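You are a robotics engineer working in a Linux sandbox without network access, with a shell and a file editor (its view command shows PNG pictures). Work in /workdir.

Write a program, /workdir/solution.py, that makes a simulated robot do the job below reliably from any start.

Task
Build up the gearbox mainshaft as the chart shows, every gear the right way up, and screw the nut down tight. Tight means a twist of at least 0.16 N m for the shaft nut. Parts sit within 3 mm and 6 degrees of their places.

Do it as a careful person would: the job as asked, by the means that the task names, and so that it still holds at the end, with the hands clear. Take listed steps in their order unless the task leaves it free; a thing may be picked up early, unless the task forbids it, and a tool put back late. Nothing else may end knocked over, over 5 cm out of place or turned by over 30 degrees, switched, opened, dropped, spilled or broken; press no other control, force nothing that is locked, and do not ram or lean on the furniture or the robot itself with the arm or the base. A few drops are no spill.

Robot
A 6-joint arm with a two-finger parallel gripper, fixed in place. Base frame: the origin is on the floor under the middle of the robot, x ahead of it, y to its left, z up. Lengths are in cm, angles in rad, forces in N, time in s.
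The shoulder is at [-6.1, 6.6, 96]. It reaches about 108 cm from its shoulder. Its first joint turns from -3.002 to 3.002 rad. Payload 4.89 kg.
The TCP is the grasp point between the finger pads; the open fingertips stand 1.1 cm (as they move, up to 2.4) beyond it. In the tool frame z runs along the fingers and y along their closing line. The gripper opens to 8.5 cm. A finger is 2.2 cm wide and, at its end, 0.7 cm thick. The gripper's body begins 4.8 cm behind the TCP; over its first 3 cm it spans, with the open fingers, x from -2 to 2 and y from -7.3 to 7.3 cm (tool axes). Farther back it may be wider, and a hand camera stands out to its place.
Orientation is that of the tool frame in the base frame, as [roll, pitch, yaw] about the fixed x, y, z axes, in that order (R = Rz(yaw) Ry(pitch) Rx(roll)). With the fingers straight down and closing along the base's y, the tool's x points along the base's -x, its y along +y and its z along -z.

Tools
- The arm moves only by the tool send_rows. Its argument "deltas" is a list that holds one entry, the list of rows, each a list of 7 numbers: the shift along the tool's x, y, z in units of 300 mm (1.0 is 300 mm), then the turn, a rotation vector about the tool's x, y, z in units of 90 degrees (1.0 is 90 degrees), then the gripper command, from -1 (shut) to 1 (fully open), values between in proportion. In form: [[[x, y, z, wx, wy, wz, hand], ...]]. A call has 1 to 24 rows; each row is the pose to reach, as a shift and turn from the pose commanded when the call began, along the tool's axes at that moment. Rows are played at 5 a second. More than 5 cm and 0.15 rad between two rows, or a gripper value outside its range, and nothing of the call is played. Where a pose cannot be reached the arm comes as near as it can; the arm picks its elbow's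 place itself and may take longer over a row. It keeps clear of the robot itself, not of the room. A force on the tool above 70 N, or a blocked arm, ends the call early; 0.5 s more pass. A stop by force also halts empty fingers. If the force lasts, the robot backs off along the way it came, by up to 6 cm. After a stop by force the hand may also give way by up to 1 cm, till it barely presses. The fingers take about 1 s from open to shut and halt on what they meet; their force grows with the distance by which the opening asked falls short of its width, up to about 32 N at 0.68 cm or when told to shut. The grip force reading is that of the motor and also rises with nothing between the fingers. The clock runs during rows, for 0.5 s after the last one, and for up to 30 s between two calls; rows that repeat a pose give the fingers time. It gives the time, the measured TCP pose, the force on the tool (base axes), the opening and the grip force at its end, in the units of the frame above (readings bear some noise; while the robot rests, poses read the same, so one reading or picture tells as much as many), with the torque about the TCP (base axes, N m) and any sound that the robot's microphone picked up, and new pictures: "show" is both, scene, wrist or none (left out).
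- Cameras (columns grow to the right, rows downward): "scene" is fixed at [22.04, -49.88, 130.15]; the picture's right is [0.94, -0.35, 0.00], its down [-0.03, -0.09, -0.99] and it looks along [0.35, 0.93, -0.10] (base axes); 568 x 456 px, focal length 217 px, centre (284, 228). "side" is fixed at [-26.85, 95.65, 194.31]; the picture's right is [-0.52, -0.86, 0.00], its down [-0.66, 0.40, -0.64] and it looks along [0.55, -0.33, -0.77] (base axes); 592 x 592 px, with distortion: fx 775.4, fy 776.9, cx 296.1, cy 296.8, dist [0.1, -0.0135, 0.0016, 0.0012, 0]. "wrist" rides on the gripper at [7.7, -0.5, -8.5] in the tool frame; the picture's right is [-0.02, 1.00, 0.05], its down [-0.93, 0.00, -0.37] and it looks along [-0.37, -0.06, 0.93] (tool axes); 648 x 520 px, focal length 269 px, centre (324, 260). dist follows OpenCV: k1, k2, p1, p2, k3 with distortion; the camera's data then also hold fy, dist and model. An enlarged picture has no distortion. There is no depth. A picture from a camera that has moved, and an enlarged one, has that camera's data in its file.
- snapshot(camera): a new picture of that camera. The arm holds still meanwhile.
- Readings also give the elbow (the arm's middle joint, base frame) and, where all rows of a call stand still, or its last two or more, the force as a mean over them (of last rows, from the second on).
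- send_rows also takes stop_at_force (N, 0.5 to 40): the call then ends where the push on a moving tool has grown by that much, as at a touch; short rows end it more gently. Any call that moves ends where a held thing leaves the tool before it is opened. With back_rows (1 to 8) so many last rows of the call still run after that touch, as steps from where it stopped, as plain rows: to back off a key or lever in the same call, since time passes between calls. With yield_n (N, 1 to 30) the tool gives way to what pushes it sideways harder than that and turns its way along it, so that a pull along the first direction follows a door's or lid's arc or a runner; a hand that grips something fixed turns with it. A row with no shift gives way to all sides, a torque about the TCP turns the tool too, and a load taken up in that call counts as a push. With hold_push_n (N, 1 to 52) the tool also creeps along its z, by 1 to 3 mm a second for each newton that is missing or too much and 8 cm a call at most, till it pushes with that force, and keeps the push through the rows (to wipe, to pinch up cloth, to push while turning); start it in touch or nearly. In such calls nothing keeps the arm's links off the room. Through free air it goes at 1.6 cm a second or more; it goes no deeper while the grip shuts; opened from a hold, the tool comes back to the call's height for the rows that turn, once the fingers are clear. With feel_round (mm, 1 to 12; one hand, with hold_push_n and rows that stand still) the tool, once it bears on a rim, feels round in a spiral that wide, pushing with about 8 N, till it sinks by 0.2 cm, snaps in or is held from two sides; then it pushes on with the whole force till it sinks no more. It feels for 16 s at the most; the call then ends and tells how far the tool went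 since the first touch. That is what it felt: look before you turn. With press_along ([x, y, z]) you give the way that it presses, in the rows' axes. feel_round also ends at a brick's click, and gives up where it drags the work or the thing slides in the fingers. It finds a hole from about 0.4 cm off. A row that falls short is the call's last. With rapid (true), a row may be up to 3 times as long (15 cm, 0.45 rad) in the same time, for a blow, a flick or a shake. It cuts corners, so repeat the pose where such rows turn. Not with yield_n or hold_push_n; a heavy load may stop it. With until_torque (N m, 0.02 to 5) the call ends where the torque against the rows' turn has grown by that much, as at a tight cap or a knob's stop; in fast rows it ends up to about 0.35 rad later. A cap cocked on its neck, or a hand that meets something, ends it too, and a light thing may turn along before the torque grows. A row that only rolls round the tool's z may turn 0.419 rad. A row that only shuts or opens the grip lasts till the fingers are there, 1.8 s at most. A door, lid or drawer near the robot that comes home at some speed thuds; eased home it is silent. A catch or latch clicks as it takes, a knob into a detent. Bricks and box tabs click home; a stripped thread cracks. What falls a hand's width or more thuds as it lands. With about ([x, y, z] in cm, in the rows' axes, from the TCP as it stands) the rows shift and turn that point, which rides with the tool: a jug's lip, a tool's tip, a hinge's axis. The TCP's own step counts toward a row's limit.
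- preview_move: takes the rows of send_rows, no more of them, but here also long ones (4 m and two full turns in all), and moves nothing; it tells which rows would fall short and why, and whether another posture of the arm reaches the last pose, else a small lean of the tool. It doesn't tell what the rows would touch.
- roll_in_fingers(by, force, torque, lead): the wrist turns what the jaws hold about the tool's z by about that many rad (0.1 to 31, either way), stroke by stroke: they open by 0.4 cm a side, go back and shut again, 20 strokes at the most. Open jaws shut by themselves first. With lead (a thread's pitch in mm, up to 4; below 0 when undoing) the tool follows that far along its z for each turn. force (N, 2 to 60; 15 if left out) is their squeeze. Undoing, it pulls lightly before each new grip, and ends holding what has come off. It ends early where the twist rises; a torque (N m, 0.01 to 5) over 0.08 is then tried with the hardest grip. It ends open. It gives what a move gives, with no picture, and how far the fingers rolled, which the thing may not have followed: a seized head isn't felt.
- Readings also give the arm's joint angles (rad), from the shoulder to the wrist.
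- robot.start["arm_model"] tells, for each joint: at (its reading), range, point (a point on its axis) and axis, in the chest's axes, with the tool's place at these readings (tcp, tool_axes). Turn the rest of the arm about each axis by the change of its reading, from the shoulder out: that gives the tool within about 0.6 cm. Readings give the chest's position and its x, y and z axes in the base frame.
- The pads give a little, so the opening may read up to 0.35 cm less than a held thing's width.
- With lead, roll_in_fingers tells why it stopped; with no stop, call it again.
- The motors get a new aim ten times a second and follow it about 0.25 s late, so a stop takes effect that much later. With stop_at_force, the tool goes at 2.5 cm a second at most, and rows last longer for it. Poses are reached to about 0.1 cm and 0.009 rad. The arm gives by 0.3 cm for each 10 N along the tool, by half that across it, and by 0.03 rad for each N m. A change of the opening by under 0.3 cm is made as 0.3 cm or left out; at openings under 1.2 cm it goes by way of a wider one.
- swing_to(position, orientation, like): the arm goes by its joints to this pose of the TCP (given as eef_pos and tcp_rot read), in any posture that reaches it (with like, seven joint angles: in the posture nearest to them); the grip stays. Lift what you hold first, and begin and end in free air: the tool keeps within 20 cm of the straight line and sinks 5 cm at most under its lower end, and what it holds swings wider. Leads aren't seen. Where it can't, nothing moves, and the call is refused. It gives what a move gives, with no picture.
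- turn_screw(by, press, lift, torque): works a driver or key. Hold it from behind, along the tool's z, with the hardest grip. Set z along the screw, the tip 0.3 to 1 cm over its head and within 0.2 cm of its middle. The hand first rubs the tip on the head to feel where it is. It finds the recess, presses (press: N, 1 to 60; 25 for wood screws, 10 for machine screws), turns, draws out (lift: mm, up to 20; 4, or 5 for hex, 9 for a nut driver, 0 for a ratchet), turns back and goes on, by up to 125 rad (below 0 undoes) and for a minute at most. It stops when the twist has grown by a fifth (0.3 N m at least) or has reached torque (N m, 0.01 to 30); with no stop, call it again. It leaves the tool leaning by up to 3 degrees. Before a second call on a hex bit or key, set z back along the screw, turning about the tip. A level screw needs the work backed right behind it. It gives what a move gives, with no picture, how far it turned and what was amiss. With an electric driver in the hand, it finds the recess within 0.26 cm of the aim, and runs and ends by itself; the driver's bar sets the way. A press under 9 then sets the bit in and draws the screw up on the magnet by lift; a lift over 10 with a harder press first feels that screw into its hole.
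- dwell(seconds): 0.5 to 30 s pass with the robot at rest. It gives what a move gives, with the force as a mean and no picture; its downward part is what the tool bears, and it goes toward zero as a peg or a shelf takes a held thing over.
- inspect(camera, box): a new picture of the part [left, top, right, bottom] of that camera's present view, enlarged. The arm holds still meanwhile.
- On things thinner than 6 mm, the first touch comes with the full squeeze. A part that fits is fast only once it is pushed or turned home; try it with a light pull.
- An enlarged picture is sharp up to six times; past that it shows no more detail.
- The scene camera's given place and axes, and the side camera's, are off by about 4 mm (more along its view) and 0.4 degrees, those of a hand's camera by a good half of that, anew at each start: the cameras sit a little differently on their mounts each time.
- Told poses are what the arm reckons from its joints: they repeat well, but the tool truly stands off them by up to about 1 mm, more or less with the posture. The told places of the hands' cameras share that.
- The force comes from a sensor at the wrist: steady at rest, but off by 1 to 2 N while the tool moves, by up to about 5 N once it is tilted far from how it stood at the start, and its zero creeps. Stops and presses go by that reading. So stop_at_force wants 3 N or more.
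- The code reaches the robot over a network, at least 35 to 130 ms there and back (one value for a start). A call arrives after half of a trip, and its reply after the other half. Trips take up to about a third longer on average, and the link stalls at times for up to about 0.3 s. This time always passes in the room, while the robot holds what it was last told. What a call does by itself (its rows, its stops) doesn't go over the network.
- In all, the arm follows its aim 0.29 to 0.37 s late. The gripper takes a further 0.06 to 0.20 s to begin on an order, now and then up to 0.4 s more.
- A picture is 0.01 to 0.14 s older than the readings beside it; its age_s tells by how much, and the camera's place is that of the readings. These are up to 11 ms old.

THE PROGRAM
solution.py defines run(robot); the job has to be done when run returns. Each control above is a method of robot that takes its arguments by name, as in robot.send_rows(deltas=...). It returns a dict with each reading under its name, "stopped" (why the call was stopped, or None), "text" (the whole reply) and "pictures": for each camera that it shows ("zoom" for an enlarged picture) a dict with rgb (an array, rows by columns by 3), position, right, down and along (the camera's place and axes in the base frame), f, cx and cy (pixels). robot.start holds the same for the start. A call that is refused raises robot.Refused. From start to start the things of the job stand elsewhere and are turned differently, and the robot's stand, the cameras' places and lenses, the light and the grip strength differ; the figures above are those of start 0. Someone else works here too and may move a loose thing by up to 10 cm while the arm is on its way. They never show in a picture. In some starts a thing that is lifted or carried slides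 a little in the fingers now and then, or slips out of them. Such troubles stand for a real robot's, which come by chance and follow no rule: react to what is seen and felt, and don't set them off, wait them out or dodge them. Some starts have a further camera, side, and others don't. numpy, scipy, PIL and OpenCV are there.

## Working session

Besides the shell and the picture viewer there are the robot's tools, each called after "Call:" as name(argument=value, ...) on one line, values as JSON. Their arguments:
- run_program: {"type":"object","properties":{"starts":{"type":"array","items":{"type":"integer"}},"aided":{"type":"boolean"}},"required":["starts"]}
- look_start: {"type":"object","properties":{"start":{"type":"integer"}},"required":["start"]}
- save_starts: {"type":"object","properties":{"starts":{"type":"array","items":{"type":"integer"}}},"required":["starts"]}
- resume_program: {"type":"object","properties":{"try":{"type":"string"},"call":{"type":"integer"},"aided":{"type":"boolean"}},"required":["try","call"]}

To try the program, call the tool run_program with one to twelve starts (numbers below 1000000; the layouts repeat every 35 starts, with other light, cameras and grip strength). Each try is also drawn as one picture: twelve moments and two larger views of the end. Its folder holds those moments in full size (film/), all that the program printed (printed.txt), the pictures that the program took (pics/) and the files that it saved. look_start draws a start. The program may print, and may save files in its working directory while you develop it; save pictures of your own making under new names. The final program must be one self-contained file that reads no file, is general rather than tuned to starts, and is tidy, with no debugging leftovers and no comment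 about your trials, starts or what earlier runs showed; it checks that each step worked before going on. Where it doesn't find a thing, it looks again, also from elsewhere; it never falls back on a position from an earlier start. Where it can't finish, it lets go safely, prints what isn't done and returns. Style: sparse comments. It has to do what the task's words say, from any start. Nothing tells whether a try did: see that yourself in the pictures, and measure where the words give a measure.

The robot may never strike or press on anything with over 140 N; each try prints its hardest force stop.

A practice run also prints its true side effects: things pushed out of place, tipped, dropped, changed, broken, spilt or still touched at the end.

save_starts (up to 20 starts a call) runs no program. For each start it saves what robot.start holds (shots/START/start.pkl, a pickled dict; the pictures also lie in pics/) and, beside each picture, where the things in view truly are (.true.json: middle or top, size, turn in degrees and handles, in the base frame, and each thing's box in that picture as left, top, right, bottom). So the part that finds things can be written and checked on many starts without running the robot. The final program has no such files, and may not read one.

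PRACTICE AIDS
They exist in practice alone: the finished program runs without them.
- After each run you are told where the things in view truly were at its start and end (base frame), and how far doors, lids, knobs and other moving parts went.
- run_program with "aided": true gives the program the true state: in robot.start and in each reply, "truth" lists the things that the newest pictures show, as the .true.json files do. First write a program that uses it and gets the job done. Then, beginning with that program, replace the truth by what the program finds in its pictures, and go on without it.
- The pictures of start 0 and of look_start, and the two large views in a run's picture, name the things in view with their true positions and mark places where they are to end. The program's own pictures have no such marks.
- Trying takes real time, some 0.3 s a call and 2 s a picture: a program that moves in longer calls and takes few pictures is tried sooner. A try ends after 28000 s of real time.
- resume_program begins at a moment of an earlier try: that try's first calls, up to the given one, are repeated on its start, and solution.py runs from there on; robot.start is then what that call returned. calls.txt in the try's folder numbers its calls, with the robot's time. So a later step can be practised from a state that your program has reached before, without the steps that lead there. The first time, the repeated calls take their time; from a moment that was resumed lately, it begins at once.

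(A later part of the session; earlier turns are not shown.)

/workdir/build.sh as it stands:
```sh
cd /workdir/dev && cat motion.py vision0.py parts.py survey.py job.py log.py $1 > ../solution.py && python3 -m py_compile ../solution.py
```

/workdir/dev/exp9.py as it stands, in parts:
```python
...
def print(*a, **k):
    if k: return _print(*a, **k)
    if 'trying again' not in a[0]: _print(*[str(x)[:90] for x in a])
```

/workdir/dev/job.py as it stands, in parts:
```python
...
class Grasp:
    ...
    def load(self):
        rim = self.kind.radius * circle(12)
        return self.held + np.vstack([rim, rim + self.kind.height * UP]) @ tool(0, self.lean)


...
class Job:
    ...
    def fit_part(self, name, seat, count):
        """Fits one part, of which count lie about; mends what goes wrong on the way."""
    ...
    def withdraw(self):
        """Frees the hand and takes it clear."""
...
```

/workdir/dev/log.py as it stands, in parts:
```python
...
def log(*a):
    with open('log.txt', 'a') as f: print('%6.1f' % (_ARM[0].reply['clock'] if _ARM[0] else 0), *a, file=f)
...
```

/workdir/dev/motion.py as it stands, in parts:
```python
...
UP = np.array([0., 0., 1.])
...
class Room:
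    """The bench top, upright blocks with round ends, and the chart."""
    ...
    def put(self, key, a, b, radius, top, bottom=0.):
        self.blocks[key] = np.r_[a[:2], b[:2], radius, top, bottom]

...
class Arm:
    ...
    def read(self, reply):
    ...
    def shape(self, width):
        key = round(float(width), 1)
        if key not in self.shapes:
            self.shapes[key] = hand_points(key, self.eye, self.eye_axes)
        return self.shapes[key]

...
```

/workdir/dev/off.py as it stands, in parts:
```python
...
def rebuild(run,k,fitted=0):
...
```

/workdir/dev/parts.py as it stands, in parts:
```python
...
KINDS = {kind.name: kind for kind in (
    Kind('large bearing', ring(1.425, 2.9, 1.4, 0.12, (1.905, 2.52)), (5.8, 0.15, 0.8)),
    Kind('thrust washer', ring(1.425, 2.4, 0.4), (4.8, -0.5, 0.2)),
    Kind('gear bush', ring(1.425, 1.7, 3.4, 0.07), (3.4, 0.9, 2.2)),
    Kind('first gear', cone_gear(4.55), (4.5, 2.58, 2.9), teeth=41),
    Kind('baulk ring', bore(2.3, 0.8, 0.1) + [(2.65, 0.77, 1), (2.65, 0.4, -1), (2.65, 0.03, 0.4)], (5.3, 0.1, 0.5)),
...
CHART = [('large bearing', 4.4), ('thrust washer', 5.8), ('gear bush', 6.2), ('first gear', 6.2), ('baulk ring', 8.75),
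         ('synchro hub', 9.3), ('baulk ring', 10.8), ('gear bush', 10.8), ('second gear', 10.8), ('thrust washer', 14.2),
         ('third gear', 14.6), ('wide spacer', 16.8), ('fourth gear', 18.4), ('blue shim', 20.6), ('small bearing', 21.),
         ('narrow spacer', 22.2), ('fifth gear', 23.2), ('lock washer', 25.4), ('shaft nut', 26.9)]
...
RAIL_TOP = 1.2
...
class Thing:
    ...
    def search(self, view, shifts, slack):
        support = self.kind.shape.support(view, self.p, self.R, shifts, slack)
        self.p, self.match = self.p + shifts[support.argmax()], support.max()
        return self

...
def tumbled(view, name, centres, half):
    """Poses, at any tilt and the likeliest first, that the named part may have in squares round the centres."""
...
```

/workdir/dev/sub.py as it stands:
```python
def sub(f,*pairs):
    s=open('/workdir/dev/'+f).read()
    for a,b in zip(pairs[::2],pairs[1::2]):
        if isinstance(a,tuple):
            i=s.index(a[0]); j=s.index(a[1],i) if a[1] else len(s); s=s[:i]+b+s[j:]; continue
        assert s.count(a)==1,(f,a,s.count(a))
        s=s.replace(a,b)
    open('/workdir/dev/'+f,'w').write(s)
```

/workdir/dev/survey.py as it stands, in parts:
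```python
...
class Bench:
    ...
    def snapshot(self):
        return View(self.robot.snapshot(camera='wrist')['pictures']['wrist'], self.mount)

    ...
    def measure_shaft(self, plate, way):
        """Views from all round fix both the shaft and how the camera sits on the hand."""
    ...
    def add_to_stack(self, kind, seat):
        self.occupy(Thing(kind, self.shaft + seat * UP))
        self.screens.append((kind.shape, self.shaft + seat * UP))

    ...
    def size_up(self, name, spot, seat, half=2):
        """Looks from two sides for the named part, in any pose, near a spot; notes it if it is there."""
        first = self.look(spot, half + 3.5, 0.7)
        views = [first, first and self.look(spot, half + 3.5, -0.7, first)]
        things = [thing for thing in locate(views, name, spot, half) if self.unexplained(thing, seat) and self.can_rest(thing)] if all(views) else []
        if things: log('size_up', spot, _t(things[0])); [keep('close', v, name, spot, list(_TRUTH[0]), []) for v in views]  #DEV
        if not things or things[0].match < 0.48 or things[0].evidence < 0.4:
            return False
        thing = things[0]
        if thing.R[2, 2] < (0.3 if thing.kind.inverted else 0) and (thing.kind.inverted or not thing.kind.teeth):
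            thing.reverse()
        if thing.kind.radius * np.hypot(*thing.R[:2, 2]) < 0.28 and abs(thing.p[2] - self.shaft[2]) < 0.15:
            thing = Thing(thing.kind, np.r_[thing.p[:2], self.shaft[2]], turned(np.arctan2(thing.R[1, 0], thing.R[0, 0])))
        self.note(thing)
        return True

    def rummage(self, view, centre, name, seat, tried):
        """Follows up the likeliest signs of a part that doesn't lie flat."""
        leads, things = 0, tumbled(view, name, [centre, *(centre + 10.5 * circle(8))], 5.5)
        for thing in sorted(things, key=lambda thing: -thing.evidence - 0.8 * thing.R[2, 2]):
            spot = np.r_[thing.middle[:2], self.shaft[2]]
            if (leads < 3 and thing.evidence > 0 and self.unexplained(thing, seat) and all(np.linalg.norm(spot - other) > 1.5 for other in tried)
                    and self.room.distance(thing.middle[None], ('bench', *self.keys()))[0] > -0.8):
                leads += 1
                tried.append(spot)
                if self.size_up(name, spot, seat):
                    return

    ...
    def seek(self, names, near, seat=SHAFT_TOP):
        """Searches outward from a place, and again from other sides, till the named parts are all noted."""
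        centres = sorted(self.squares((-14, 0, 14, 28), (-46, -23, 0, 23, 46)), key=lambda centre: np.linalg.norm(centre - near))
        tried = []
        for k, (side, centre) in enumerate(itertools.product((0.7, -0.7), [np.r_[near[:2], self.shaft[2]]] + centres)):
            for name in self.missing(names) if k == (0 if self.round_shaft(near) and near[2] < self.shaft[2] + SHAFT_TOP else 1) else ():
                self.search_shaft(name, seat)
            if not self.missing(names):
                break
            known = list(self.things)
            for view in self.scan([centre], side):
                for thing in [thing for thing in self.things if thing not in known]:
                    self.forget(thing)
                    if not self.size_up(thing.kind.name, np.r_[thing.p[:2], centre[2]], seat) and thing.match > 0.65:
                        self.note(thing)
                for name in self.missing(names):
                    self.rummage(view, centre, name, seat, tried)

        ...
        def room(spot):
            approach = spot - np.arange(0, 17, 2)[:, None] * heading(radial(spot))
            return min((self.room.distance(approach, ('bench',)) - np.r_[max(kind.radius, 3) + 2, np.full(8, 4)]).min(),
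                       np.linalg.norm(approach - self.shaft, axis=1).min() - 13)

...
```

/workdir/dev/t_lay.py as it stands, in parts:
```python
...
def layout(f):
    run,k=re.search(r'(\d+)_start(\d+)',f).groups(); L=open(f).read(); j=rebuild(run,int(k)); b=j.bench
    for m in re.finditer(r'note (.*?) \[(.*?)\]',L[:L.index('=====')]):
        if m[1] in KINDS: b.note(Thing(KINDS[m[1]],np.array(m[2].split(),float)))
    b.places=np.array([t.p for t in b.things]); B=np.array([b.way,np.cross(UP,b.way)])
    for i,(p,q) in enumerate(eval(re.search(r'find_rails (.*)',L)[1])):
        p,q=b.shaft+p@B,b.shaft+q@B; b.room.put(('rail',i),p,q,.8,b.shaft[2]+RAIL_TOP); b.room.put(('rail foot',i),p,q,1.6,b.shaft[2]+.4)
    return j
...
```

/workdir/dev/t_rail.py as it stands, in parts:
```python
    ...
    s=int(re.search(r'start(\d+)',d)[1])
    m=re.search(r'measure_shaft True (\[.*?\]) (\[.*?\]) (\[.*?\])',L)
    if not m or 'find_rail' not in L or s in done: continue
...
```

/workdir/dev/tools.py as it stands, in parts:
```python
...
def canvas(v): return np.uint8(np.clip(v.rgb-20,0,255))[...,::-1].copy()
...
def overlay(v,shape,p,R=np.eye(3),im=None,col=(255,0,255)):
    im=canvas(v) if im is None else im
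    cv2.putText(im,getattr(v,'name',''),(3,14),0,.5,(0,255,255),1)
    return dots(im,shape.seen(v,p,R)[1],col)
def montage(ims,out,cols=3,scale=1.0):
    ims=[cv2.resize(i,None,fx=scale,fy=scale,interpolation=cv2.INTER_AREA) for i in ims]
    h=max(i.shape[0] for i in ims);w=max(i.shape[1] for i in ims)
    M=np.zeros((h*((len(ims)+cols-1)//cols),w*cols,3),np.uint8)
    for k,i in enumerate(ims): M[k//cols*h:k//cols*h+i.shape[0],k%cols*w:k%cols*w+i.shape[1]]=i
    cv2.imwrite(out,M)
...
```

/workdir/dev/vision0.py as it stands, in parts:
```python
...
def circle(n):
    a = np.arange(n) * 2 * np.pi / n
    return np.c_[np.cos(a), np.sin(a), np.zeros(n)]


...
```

```bash
cd /workdir && grep -n "===== shaft nut" runs/030_start114/log.txt; awk '/===== shaft nut/{f=1} f' runs/030_start114/log.txt | head -70 | cut -c1-200; cat dev/tools.py
```

```text
381:1184.4 ===== shaft nut 26.9
390:1199.6 ===== shaft nut 26.9
403:1234.5 ===== shaft nut 26.9
1184.4 ===== shaft nut 26.9
1184.4   grasp lean 0 low 0.30 turn 24 free 5.26 world 0 roll 0 direct
1189.0   look [ 0.06 -0.01  0.07] m 0.90 
1192.9    down [ 0.05 -0.01 -0.06] | F [0.  0.2 0.8] T [-0.03, -0.02, 0.01] w 3.95 g 0.1
1194.6    shut | F [-0.2  0.3  1.1] T [-0.04, 0.01, 0.0] w 2.68 g 28.9
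1196.1    lifted | F [-0.4  0.2 -0.4] T [-0.03, -0.06, -0.01] w 2.68 g 28.4
1198.1    TRAVEL STOPPED | F [-0.1  0.   0.5] T [0.0, -0.02, 0.0] w 1.77 g 0.1 heard: thud stopped in row 5: the held thing left the tool; the commanded pose is now the measured one
1199.6    LOST | F [-0.3  0.4  0.8] T [-0.06, -0.05, 0.0] w 1.77 g 0.1
1199.6 SETBACK it is not in the fingers
1199.6 ===== shaft nut 26.9
1203.4    lost at [ 87.3  -29.38  89.6 ] now 
1211.6 find_chart [64.59 30.08 73.91] rel [20.21 26.86] angle -2
1215.5 note shaft nut [ 86.12 -29.14  73.91] tilt 0 m 0.88 e 1.27
1222.0 size_up [ 86.12 -29.14  73.91] shaft nut [ 86.17 -29.14  73.87] tilt 1 m 0.85 e 1.20
1222.0 note shaft nut [ 86.17 -29.14  73.91] tilt 0 m 0.00 e 0.00
1222.0   grasp lean 0 low 0.30 turn 22 free 5.82 world 0 roll 0 direct
1227.0   look [ 0.01 -0.01  0.07] m 0.89 
1230.9    down [-0.03 -0.01 -0.02] | F [-0.2  0.1  0.6] T [-0.01, -0.03, 0.02] w 3.95 g 0.0
1232.8    shut | F [-0.6  0.4  0.9] T [-0.05, -0.06, 0.01] w 2.68 g 31.6
1234.5    lifted | F [-0.4 -0.3  0.4] T [0.04, -0.07, -0.02] w 1.64 g 0.0 stopped in row 4: the held thing left the tool; the commanded pose is now the measured one
1234.5    LOST | F [-0.4 -0.3  0.4] T [0.04, -0.07, -0.02] w 1.64 g 0.0 stopped in row 4: the held thing left the tool; the commanded pose is now the measured one
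1234.5 SETBACK it is not in the fingers
1234.5 ===== shaft nut 26.9
1238.3    lost at [ 86.16 -29.17  80.45] now 
1246.5 find_chart [64.59 30.08 73.91] rel [20.21 26.86] angle -2
1259.3 size_up [ 95.39 -26.5   73.91] shaft nut [ 95.99 -24.8   74.86] tilt 65 m 0.30 e -0.12
1268.3 size_up [ 95.35 -24.65  73.91] shaft nut [ 95.66 -26.96  77.65] tilt 102 m 0.19 e -0.36
1277.2 size_up [ 75.47 -30.89  73.91] shaft nut [ 73.56 -30.19  75.76] tilt 104 m 0.08 e -0.38
1286.9 size_up [ 72.33  -2.64 100.81] shaft nut [ 70.96  -2.64 100.51] tilt 40 m 0.14 e -0.35
1310.3 size_up [ 94.9  -29.74  73.91] shaft nut [ 95.03 -27.97  75.47] tilt 74 m 0.20 e -0.21
1319.1 size_up [ 83.04 -39.96  73.91] shaft nut [ 83.37 -41.88  75.99] tilt 72 m 0.02 e -0.46
1333.5 size_up [ 96.43 -23.31  73.91] shaft nut [ 96.35 -24.48  74.75] tilt 63 m 0.33 e -0.04
1343.4 size_up [78.74 -7.79 73.91] shaft nut [77.12 -5.83 79.02] tilt 83 m 0.40 e 0.10
1371.7 size_up [ 93.4  -51.59  73.91] shaft nut [ 92.38 -51.01  75.69] tilt 70 m 0.15 e -0.27
1379.5 size_up [ 94.62 -50.45  73.91] shaft nut [ 91.84 -50.35  75.37] tilt 90 m 0.02 e -0.46
1387.3 size_up [ 92.74 -50.18  73.91] shaft nut [ 90.32 -50.22  74.98] tilt 77 m 0.15 e -0.28
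1400.3 size_up [109.38 -47.72  73.91] shaft nut [109.05 -49.38  75.13] tilt 55 m 0.18 e -0.24
1407.3 size_up [119.39 -35.76  73.91] shaft nut [119.99 -37.37  74.79] tilt 50 m 0.15 e -0.28
1413.0 size_up [112.23 -44.65  73.91] shaft nut [112.66 -42.16  76.21] tilt 47 m 0.27 e -0.18
1428.4 size_up [91.95  1.92 73.91] shaft nut [90.58  3.48 76.15] tilt 91 m 0.09 e -0.33
1437.2 size_up [102.44   9.63  73.91] shaft nut [101.49   7.57  75.75] tilt 88 m 0.14 e -0.29
1445.7 size_up [98.66  5.74 73.91] shaft nut [98.67  4.81 76.44] tilt 85 m 0.14 e -0.29
1474.4 size_up [ 50.26 -11.5   73.91] shaft nut [ 51.96 -13.41  75.57] tilt 102 m 0.09 e -0.35
1483.6 size_up [ 55.17 -15.67  73.91] shaft nut [ 56.31 -17.61  74.82] tilt 72 m 0.11 e -0.54
1501.1 size_up [64.05 -4.43 73.91] shaft nut [62.92 -4.2  75.35] tilt 97 m 0.15 e -0.28
1510.1 size_up [65.14 -0.69 73.91] shaft nut [64.47 -1.58 76.82] tilt 78 m 0.25 e -0.22
1521.8 size_up [131.68 -21.24  73.91] shaft nut [131.45 -21.35  74.53] tilt 47 m 0.16 e -0.24
1527.1 size_up [127.38 -26.37  73.91] shaft nut [126.19 -25.16  75.9 ] tilt 38 m 0.24 e -0.26
1532.3 size_up [124.87 -28.63  73.91] shaft nut [124.62 -29.39  74.86] tilt 52 m 0.08 e -0.38
1548.5 size_up [78.77 16.25 73.91] shaft nut [77.04 17.21 76.47] tilt 88 m 0.24 e -0.15
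1557.2 size_up [83.22 18.82 73.91] shaft nut [80.9  17.73 79.02] tilt 91 m 0.10 e -0.35
1564.7 size_up [84.29 20.23 73.91] shaft nut [83.94 18.89 76.2 ] tilt 77 m 0.23 e -0.27
1580.2 size_up [104.68  12.05  73.91] shaft nut [103.83  14.25  75.29] tilt 90 m 0.18 e -0.24
1588.7 size_up [100.75   7.74  73.91] shaft nut [102.43   8.75  75.29] tilt 89 m 0.18 e -0.24
1597.8 size_up [96.59  3.37 73.91] shaft nut [95.68  4.42 76.58] tilt 71 m 0.08 e -0.59
1608.9 size_up [128.64 -25.25  73.91] shaft nut [126.81 -24.94  75.63] tilt 38 m 0.24 e -0.24
1624.5 size_up [79.64 14.53 73.91] shaft nut [78.53 14.79 76.37] tilt 89 m 0.22 e -0.17
1638.8 size_up [39.81 13.3  73.91] shaft nut [37.57 13.79 75.46] tilt 90 m 0.22 e -0.18
1652.0 size_up [30.96  4.71 73.91] shaft nut [33.01  5.93 75.19] tilt 76 m 0.10 e -0.57
1661.2 size_up [38.16 11.38 73.91] shaft nut [36.91 13.01 75.35] tilt 89 m 0.14 e -0.29
1675.0 size_up [66.18  3.47 73.91] shaft nut [65.62  3.27 74.81] tilt 69 m 0.23 e -0.26
1684.4 size_up [64.12  0.92 73.91] shaft nut [65.15  2.74 74.83] tilt 69 m 0.24 e -0.25
1694.2 size_up [41.76 15.53 73.91] shaft nut [39.71 16.3  75.51] tilt 91 m 0.15 e -0.27
1707.6 size_up [67.99 24.86 73.91] shaft nut [68.08 26.39 75.29] tilt 85 m 0.19 e -0.22
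1725.8 size_up [75.64 17.62 73.91] shaft nut [75.44 19.49 75.15] tilt 85 m 0.28 e -0.09
1740.1 size_up [71.36 22.34 73.91] shaft nut [71.24 23.36 76.63] tilt 87 m 0.19 e -0.22
1749.3 size_up [73.28 20.52 73.91] shaft nut [74.15 20.69 75.34] tilt 88 m 0.28 e -0.09
1758.6 size_up [69.54 24.07 73.91] shaft nut [70.42 22.31 76.72] tilt 86 m 0.27 e -0.10
1792.2 size_up [35.7  12.81 73.91] shaft nut [37.28 13.48 75.31] tilt 86 m 0.16 e -0.26
1801.2 size_up [36.96 14.33 73.91] shaft nut [39.6  14.24 74.97] tilt 92 m 0.18 e -0.38
import pickle, glob, json, sys, time, re
np.set_printoptions(suppress=True,precision=2,linewidth=200)
def pic(path):
    path=path.replace('.png','').replace('.json','')
    c=json.load(open(path+'.json')); c['rgb']=cv2.imread(path+'.png')[...,::-1].copy(); return c
def V(path,mount=np.zeros(6)):
    v=View(pic(path),mount); v.name=path.split('/')[-1][:-4]; return v
def canvas(v): return np.uint8(np.clip(v.rgb-20,0,255))[...,::-1].copy()
def dots(im,px,col=(255,0,255),r=1):
    for u in px:
        if np.all(np.abs(u)<3000): cv2.circle(im,(int((u[0]-.5)*16),int((u[1]-.5)*16)),int(r*16),col,-1,cv2.LINE_AA,4)
    return im
def overlay(v,shape,p,R=np.eye(3),im=None,col=(255,0,255)):
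    im=canvas(v) if im is None else im
    cv2.putText(im,getattr(v,'name',''),(3,14),0,.5,(0,255,255),1)
    return dots(im,shape.seen(v,p,R)[1],col)
def montage(ims,out,cols=3,scale=1.0):
    ims=[cv2.resize(i,None,fx=scale,fy=scale,interpolation=cv2.INTER_AREA) for i in ims]
    h=max(i.shape[0] for i in ims);w=max(i.shape[1] for i in ims)
    M=np.zeros((h*((len(ims)+cols-1)//cols),w*cols,3),np.uint8)
    for k,i in enumerate(ims): M[k//cols*h:k//cols*h+i.shape[0],k%cols*w:k%cols*w+i.shape[1]]=i
    cv2.imwrite(out,M)
def truth(s):
    T={}
    for c in ('side','wrist','scene'):
        for t in (lambda j: j['things'] if isinstance(j,dict) else j)(json.load(open(f'/workdir/shots/{s%35}/pics/000_{c}.true.json'))): T[(t['name'],tuple(t['centre']))]=t
    return list(T.values())
def profile_step(shape,cases,reach):
    """cases: (view,p,R). per-vertex (dr,dz,strength) and per-limb dr"""
    D={}
    for v,p,R in cases:
        pts,px,n,w,idx=shape.seen(v,p,R,144)
        if not len(pts): continue
        W=p+pts@R.T; sc=v.scale(W)
        o,st=v.nearest_edges(px,n,np.maximum(reach*sc,1.5))
        rad=pts*[1,1,0]; rad/=np.linalg.norm(rad,axis=1,keepdims=True)
        gr=((v.project(W+.01*rad@R.T)-px)*n).sum(1)/.01; gz=((v.project(W+.01*R[:,2])-px)*n).sum(1)/.01
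        for k in set(idx): D.setdefault(k,[]).append(np.c_[gr,gz,o,st][idx==k])
    out={}
    for k,rows in D.items():
        M=np.vstack(rows); J=M[:,:2] if k>=0 else M[:,:1]; x=np.zeros(J.shape[1])
        for _ in range(8):
            r=M[:,2]-J@x; w=M[:,3]/(1+r**2/2)**2
            x=np.linalg.solve((J.T*w)@J+100*np.eye(len(x)),(J.T*w)@M[:,2])
        out[k]=(x,w.mean(),len(M))
    return out
def kept(run):
    """entries of keep.pkl joined with their pictures"""
    import os
    if not os.path.exists(run+'/keep.pkl'): return []
    cams=[(f,json.load(open(f))) for f in sorted(glob.glob(run+'/pics/*_zoom.json'),key=lambda f:int(f.split('/')[-1].split('_')[0]))]
    out=[]; k=0
    with open(run+'/keep.pkl','rb') as f:
        while True:
            try: tag,cam,mount,p,R,w,clock,data=pickle.load(f)
            except EOFError: break
            j=next((j for j in range(k,len(cams)) if np.allclose(cams[j][1]['position'],cam['position'],atol=.011) and abs(cams[j][1]['cx']-cam['cx'])<.6 and abs(cams[j][1]['cy']-cam['cy'])<.6),None)
            if j is None: continue
            k=j+1; out.append(dict(tag=tag,cam=cam,mount=mount,p=p,R=R,w=w,clock=clock,data=data,file=cams[j][0][:-5]+'.png',run=run.split('/')[-1]))
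    return out
def store(run):
    import shutil,os
    E=kept(run); d='/workdir/data/'+run.split('/')[-1]; os.makedirs(d,exist_ok=True)
    for e in E: e['file']=shutil.copy(e['file'],d)
    pickle.dump(E,open(d+'/index.pkl','wb')); shutil.copy(run+'/log.txt',d); return len(E)
def stored(pattern='*',tag=None):
    return [e for f in sorted(glob.glob(f'/workdir/data/{pattern}/index.pkl')) for e in pickle.load(open(f,'rb')) if tag in (None,e['tag'])]
def EV(e):
    v=View(dict(e['cam'],rgb=cv2.imread(e['file'])[...,::-1].copy()),e['mount']); v.name='%s %.0f'%(e['run'],e['clock']); return v
```

```bash
cd /workdir && cat > /tmp/c2.py <<'E'
exec(open('/workdir/dev/off.py').read())
j=rebuild('030',114); b=j.bench; P=np.array([84.3,-28.3,75.26]); F=pickle.load(open('/tmp/F.pkl','rb')); print(F)
ims=[cv2.imread(f)[...,::-1] for f in F[5:11]]
montage(ims,'/tmp/m.png',3,.7)
E
python3 /tmp/c2.py
```

```text
['runs/030_start114/pics/686_zoom.json', 'runs/030_start114/pics/687_zoom.json', 'runs/030_start114/pics/689_zoom.json', 'runs/030_start114/pics/691_zoom.json', 'runs/030_start114/pics/693_zoom.json', 'runs/030_start114/pics/709_zoom.json', 'runs/030_start114/pics/727_zoom.json', 'runs/030_start114/pics/742_zoom.json', 'runs/030_start114/pics/800_zoom.json', 'runs/030_start114/pics/999_zoom.json', 'runs/030_start114/pics/1013_zoom.json', 'runs/030_start114/pics/1015_zoom.json', 'runs/030_start114/pics/1027_zoom.json', 'runs/030_start114/pics/1038_zoom.json', 'runs/030_start114/pics/1040_zoom.json']Traceback (most recent call last):
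  File "/tmp/c2.py", line 3, in <module>
    ims=[cv2.imread(f)[...,::-1] for f in F[5:11]]
         ~~~~~~~~~~~~~^^^^^^^^^^
TypeError: 'NoneType' object is not subscriptable
```

```bash
cd /workdir && cat > /tmp/c2.py <<'E'
exec(open('/workdir/dev/off.py').read())
j=rebuild('030',114); b=j.bench; P=np.array([84.3,-28.3,75.26]); F=pickle.load(open('/tmp/F.pkl','rb'))
c=np.array([86.16,-29.17,b.shaft[2]]); ims=[]
for f in F[5:7]:
    v=V(f,b.mount); T=tumbled(v,'shaft nut',[c,*(c+10.5*circle(8))],5.5); T=sorted(T,key=lambda t:-t.evidence-.8*t.R[2,2]); spots=[]; im=canvas(v); ims.append(canvas(v))
    for t in T:
        if all(np.linalg.norm(t.middle-s.middle)>1.5 for s in spots): spots.append(t); overlay(v,t.kind.shape,t.p,t.R,im)
    ims.append(im)
montage(ims,'/tmp/m.png',2,.9)
E
python3 /tmp/c2.py && echo ok
```

```text
ok
```

View /tmp/m.png

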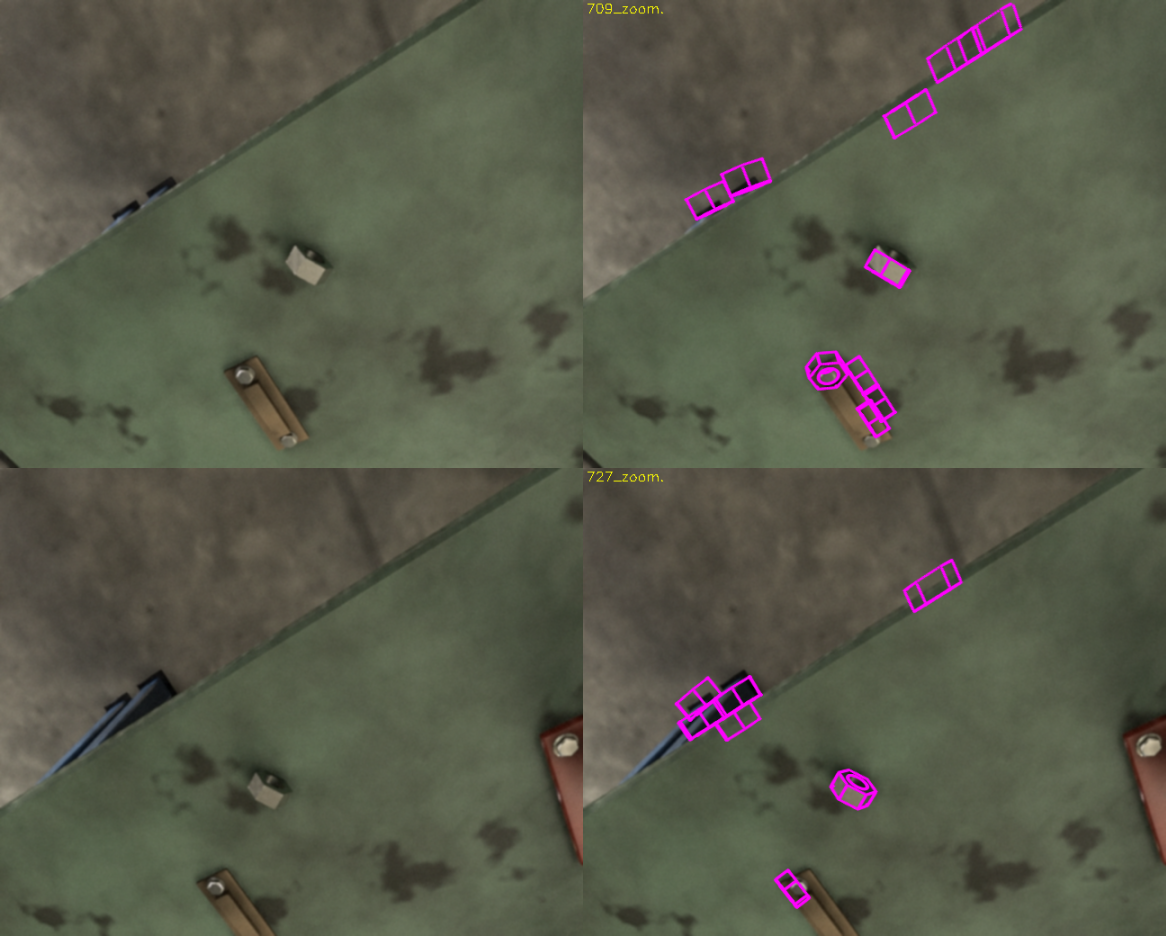

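```bash
cd /workdir && cat > /tmp/e.py <<'E'
exec(open('dev/sub.py').read())
sub('survey.py',
"    def rummage(self, view, centre, name, seat, tried):", "    def rummage(self, view, centre, name, seat, near, tried):",
"key=lambda thing: -thing.evidence - 0.8 * thing.R[2, 2]):", "key=lambda thing: min(np.hypot(*(thing.p - near)[:2]) / 14, 1) - thing.evidence - 0.8 * thing.R[2, 2]):",
"if (leads < 3 and", "if (leads < 4 and",
"self.rummage(view, centre, name, seat, tried)", "self.rummage(view, centre, name, seat, near, tried)",
"things[0].evidence < 0.4:", "things[0].evidence < (0.3 if things[0].kind.shape.hexagon else 0.4):")
E
python3 /tmp/e.py && sh build.sh; grep -n "" runs/030_start114/calls.txt | awk -F: '$0 ~ /12[0-9][0-9]\./' | head -60 | cut -c1-120; cat dev/exp9.py; cat dev/drops.py
```

```text
619:619 1201.5 s send_rows
620:620 1203.4 s send_rows
621:621 1203.5 s snapshot
622:622 1203.6 s snapshot
623:623 1207.2 s send_rows
624:624 1207.2 s snapshot
625:625 1209.4 s send_rows
626:626 1209.5 s snapshot
627:627 1211.6 s send_rows
628:628 1211.7 s snapshot
629:629 1215.5 s send_rows
630:630 1215.6 s inspect
631:631 1216.1 s inspect
632:632 1218.1 s send_rows
633:633 1218.2 s inspect
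634:634 1222.0 s send_rows
635:635 1222.1 s inspect
636:636 1227.0 s send_rows
637:637 1227.1 s inspect
638:638 1228.2 s send_rows
639:639 1230.9 s send_rows
640:640 1232.8 s send_rows
641:641 1234.5 s send_rows
642:642 1236.4 s send_rows
643:643 1238.3 s send_rows
644:644 1238.4 s snapshot
645:645 1238.5 s snapshot
646:646 1242.1 s send_rows
647:647 1242.1 s snapshot
648:648 1244.3 s send_rows
649:649 1244.4 s snapshot
650:650 1246.5 s send_rows
651:651 1246.6 s snapshot
652:652 1250.6 s send_rows
653:653 1250.7 s inspect
654:654 1255.4 s send_rows
655:655 1255.5 s inspect
656:656 1259.3 s send_rows
657:657 1259.3 s inspect
658:658 1264.5 s send_rows
659:659 1264.5 s inspect
660:660 1268.3 s send_rows
661:661 1268.4 s inspect
662:662 1273.4 s send_rows
663:663 1273.5 s inspect
664:664 1277.2 s send_rows
665:665 1277.3 s inspect
666:666 1283.1 s send_rows
667:667 1283.2 s inspect
668:668 1286.9 s send_rows
669:669 1287.0 s inspect
670:670 1292.2 s send_rows
671:671 1292.2 s inspect
672:672 1297.5 s send_rows
673:673 1297.6 s inspect

class Done(Exception): pass
def _thread(self, seat):
    self.check_room(seat); name = self.grasp.kind.name
    self.bench.size_up(name, self.lay_down(seat), seat); raise Done
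_lay = Job.lay_down
def lay_down(self, seat):
    self.lays += 1
    if self.lays > 4: _lay(self, None); raise Done('too many')
    return _lay(self, seat)
def run(robot):
    job = Job(robot); job.bench.find_shaft(); job.bench.survey()
    Job.thread = _thread; Job.lay_down = lay_down
    for k in range(5):
        for rep in range(2):
            name = UPTURNED[k].name; job.lays = 0
            KINDS[name], UPTURNED[k] = UPTURNED[k], KINDS[name]; KINDS[name].inverted = False; UPTURNED[k].inverted = True
            try: job.fit_part(name, dict(CHART)[name] + rep / 100, 1)
            except Done as e: log('DONE', e)
            except Exception as e: log(_tb.format_exc()); print('CRASH', repr(e)); return
_print = print
def print(*a, **k):
    if k: return _print(*a, **k)
    if 'trying again' not in a[0]: _print(*[str(x)[:90] for x in a])
import sys,re,glob
for f in sorted(glob.glob(f'/workdir/runs/{sys.argv[1]}_*/log.txt')):
    parts=[]
    for l in open(f):
        m=re.match(r'\s*([\d.]+) ===== (.*)',l)
        if m and (not parts or parts[-1][0]!=m[2]): parts.append([m[2],float(m[1]),0,''])
        if not parts or not re.match(r'\s*[\d.]+ ',l): continue
        P=parts[-1]; P[2]=float(l.split()[0])
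        for k,c in (('INJECT carry','D'),('INJECT sink','d'),('left the tool','!'),('size_up','s'),('SHOVE','V'),('lay down at.*True','F'),('lay down at.*False','L'),('AGAIN','A'),('stirred','~'),('SEATED','.'),('not where','m'),('met some','h'),('was stopped','X'),('no free way','B'),('out of reach','O'),('sticks','K'),('catches','C'),('too far','T'),('Traceback','#'),('staging','g'),('not in the fingers','l'),('rolled','r')):
            if re.search(k,l): P[3]+=c
        m=re.search(r'lost at.*tilt (\d+)',l)
        if m: P[3]+='(%s)'%m[1]
    out=[]
    for n,a,b,e in parts:
        e=re.sub(r's{2,}',lambda m:'s%d'%len(m[0]),re.sub(r'!+','!',e)).replace('Dl','D').replace('dl','d').replace('!l','!')
        if e not in('.','r.','rr.') and not re.fullmatch(r'[Dd]\((0|180)\)s\.?',e): out.append('%s %s'%(''.join(w[:3] for w in n.split()[:-1])+n.split()[-1],e))
    print(f.split('/')[-2][9:],'[%d parts %d drops]'%(len(parts),sum(len(re.findall('[Dd]|!+',p[3])) for p in parts)),' | '.join(out))
```

```bash
cd /workdir && grep -h "measure_shaft\|find_rails" runs/030_start114/log.txt; python3 - <<'E'
import re
L=open('/workdir/runs/030_start114/log.txt').read()
m=re.search(r'measure_shaft True (\[.*?\]) (\[.*?\]) (\[.*?\])',L)
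pl=[[float(x) for x in n.split()] for n in re.findall(r'note [a-z ^]+\[(.*?)\]',L[:L.index('=====')])]
rails=re.search(r'find_rails (.*)',L)[1]
open('/workdir/dev/exp12.py','w').write(f'''

def run(robot):
    robot.start['pictures'] = robot.snapshot(camera='wrist')['pictures']
    job = Job(robot); b = job.bench; arm = job.arm; arm.room = Room(0)
    S, way, mount = np.array({m[1]}), np.array({m[2]}), np.array({m[3]})
    arm.travel = arm.line = lambda *a, **k: True; b.snapshot = lambda: None; b.zoom = lambda *a: None
    g = globals(); old = g['fit_shaft'], g['find_chart']; g['fit_shaft'] = lambda *a: (1, S, mount); g['find_chart'] = lambda *a: (np.array([64.59, 30.08, 73.91]), way)
    b.measure_shaft(S, way); g['fit_shaft'], g['find_chart'] = old
    del arm.travel, arm.line, b.snapshot, b.zoom
    for n, s in CHART[:-1]: b.add_to_stack(KINDS[n], s)
    b.places = np.array({pl})
    for k, ends in enumerate({rails}):
        a, c = (S + e[0] * way + e[1] * np.cross(UP, way) for e in ends)
        b.room.put(('rail', k), a, c, 0.8, S[2] + RAIL_TOP); b.room.put(('rail foot', k), a, c, 1.6, S[2] + 0.4)
    b.seek(['shaft nut'], np.array([86.16, -29.17, 80.45]), 26.9)
    try: job.fit_part('shaft nut', 26.9, 1); print('done')
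    except Exception as e: log(_tb.format_exc()); print('CRASH', repr(e))
    job.withdraw()
''')
E
sh build.sh exp12.py
```

```text
  39.6 measure_shaft True [72.325, -2.638, 73.909] [0.6394, 0.7688, 0.0] [-0.12989, 0.02571, -0.22472, 0.00027, -0.00226, 0.00135]
 105.0 survey find_rails [[[-14.7, 36.3], [8.6, 36.3]], [[-6.4, -34.4], [1.0, -34.4]]]
```

Call:
resume_program(try="030_start114", call=650, aided=true)

```text
start 114: the program ran to its end; ended at 1522 s after 57 calls; force stops 0; side effects: none; picture: runs/031_start114/film.png
truly, at the start (base frame, cm): large bearing middle [58.9, -10.4, 74.7], turned 83.0 degrees; thrust washer middle [38.0, 12.5, 75.4], turned -40.0 degrees; gear bush middle [98.4, -8.2, 75.7], turned -4.0 degrees; first gear middle [77.9, -17.4, 75.7], turned -179.0 degrees; baulk ring middle [66.8, 16.2, 74.4], turned 156.0 degrees; synchro hub middle [84.6, -5.5, 74.9], turned -21.0 degrees; baulk ring middle [86.3, -26.4, 74.4], turned 174.0 degrees; gear bush middle [53.0, -2.8, 75.7], turned -112.0 degrees; second gear middle [65.2, 5.5, 75.7], turned -83.0 degrees; thrust washer middle [42.8, 18.3, 75.4], turned -39.0 degrees; third gear middle [48.1, 10.2, 75.1], turned -25.0 degrees; wide spacer middle [88.4, -32.1, 74.8], turned 168.0 degrees; fourth gear middle [89.6, -18.8, 75.1], turned 154.0 degrees; blue shim middle [47.4, 24.3, 75.4], turned -40.0 degrees; small bearing middle [104.2, -24.3, 74.6], turned 146.0 degrees; narrow spacer middle [57.6, 19.7, 74.5], turned 13.0 degrees
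truly, at the end (base frame, cm): large bearing middle [72.4, -2.6, 79.1], turned 21.0 degrees; thrust washer middle [72.4, -2.7, 88.4], turned 70.0 degrees; gear bush middle [72.4, -2.6, 86.5], turned -47.0 degrees; first gear middle [72.3, -2.6, 81.9], turned -169.0 degrees; baulk ring middle [72.4, -2.6, 83.1], turned 153.0 degrees; synchro hub middle [72.4, -2.6, 84.2], turned -167.0 degrees; baulk ring middle [72.4, -2.6, 85.2], turned -88.0 degrees; gear bush middle [72.3, -2.6, 81.9], turned -108.0 degrees; second gear middle [72.4, -2.6, 86.5], turned -67.0 degrees; thrust washer middle [72.4, -2.6, 80.0], turned 70.0 degrees; third gear middle [72.4, -2.6, 89.7], turned -13.0 degrees; wide spacer middle [72.4, -2.6, 91.6], turned -159.0 degrees; fourth gear middle [72.4, -2.6, 93.5], turned 147.0 degrees; blue shim middle [72.4, -2.6, 94.8], turned -74.0 degrees; small bearing middle [72.4, -2.6, 95.6], turned 155.0 degrees; narrow spacer middle [72.4, -2.6, 96.7], turned -8.0 degrees
done
```

```bash
cd /workdir && cut -c1-220 runs/031_start114/log.txt
```

```text
1246.5 measure_shaft True [72.325, -2.638, 73.909] [0.6394, 0.7688, 0.0] [-0.12989, 0.02571, -0.22472, 0.00027, -0.00226, 0.00135]
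1267.7 size_up [ 95.28 -24.81  73.91] shaft nut [ 93.04 -26.16  77.08] tilt 79 m 0.15 e -0.44
1277.2 size_up [ 84.08 -28.35  73.91] shaft nut [ 84.77 -28.36  75.33] tilt 90 m 0.71 e 1.10
1277.2 note shaft nut [ 84.77 -28.36  75.33] tilt 90 m 0.71 e 1.10
1277.2 ===== shaft nut 26.9
1277.2   grasp lean 46 low 0.30 turn 159 free 4.71 world 44 roll 0 staging
1284.3   look [ 0.1  -0.02  0.01] m 0.72 
1288.1    down [-0.06 -0.06 -0.16] | F [-0.6 -2.5  1.1] T [0.26, 0.04, 0.24] w 4.29 g 0.1
1290.0    shut | F [-0.7 -2.5  1.4] T [0.25, 0.02, 0.23] w 3.12 g 30.1
1292.1    lifted | F [-0.5 -2.5 -0.1] T [0.24, -0.08, 0.23] w 3.12 g 30.6
1292.1   in hand [-0.24  0.02  0.19] tilt 0.3 m 0.57  SLID
1292.1 ===== shaft nut 26.9
1292.1   grasp lean 0 low 0.30 turn 0 free 7.44 world 0 roll 0 direct
1292.1   lay down at [ 80.33 -28.64  73.91] False free 1.23
1301.3   in hand [ 0.04 -0.   -0.04] tilt 0.1 m 0.56  
1307.8    STOP z 0.05 off [0.03 0.03] | F [-0.3 -1.8  1. ] T [0.18, -0.01, 0.18] w 3.12 g 30.0 stopped in row 11: the force on the tool changed by as much as was asked; the commanded pose now lies on the row's line, as f
1318.3 size_up [ 80.33 -28.64  73.91] shaft nut [ 80.46 -28.7   73.86] tilt 0 m 0.82 e 1.17
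1318.3 note shaft nut [ 80.46 -28.7   73.91] tilt 0 m 0.00 e 0.00
1318.3   grasp lean 0 low 0.30 turn 30 free 7.44 world 0 roll 0 direct
1324.2   look [ 0.05 -0.01  0.07] m 0.86 
1328.1    down [ 0.03 -0.04 -0.  ] | F [-0.4  0.1  1. ] T [-0.03, -0.06, 0.01] w 3.93 g 0.0
1330.0    shut | F [-0.1  0.1  1.1] T [0.01, -0.01, 0.01] w 2.68 g 29.4
1331.5    lifted | F [-0.4 -0.2  0.1] T [0.01, -0.06, -0.02] w 2.68 g 29.1
1336.5   in hand [-0.09  0.   -0.04] tilt -0.6 m 0.62  
1342.2    STOP z 26.93 off [-0.02 -0.  ] | F [ 0.  -0.1  1.8] T [-0.03, -0.02, 0.0] w 2.68 g 29.3 stopped in row 15: the force on the tool changed by as much as was asked; the commanded pose now lies on the row's line, a
1411.6    rolled z 26.50 | F [0.4 0.1 0.4] T [0.02, 0.03, -0.01] w 4.11 g 0.0 fingers rolled: 18.326 strokes: 7
1475.5    rolled z 26.15 | F [0.  0.3 0.4] T [-0.02, -0.05, 0.0] w 4.11 g 0.0 fingers rolled: 15.708 strokes: 6
1511.3    rolled z 26.02 | F [-0.1  0.4  0.2] T [-0.06, -0.04, -0.03] w 4.11 g 0.0 fingers rolled: 3.526 strokes: 4 stopped: the twist at the wrist rose to the torque asked for
1517.1   SEATED [-0.01  0.   -0.04] m 0.77 
```

```bash
cd /workdir && sh build.sh exp8.py; df -h /workdir | tail -1; du -sh runs data
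```

```text
/dev/vda        252G   13G   69G  16% /
6.4G	runs
2.4G	data
```

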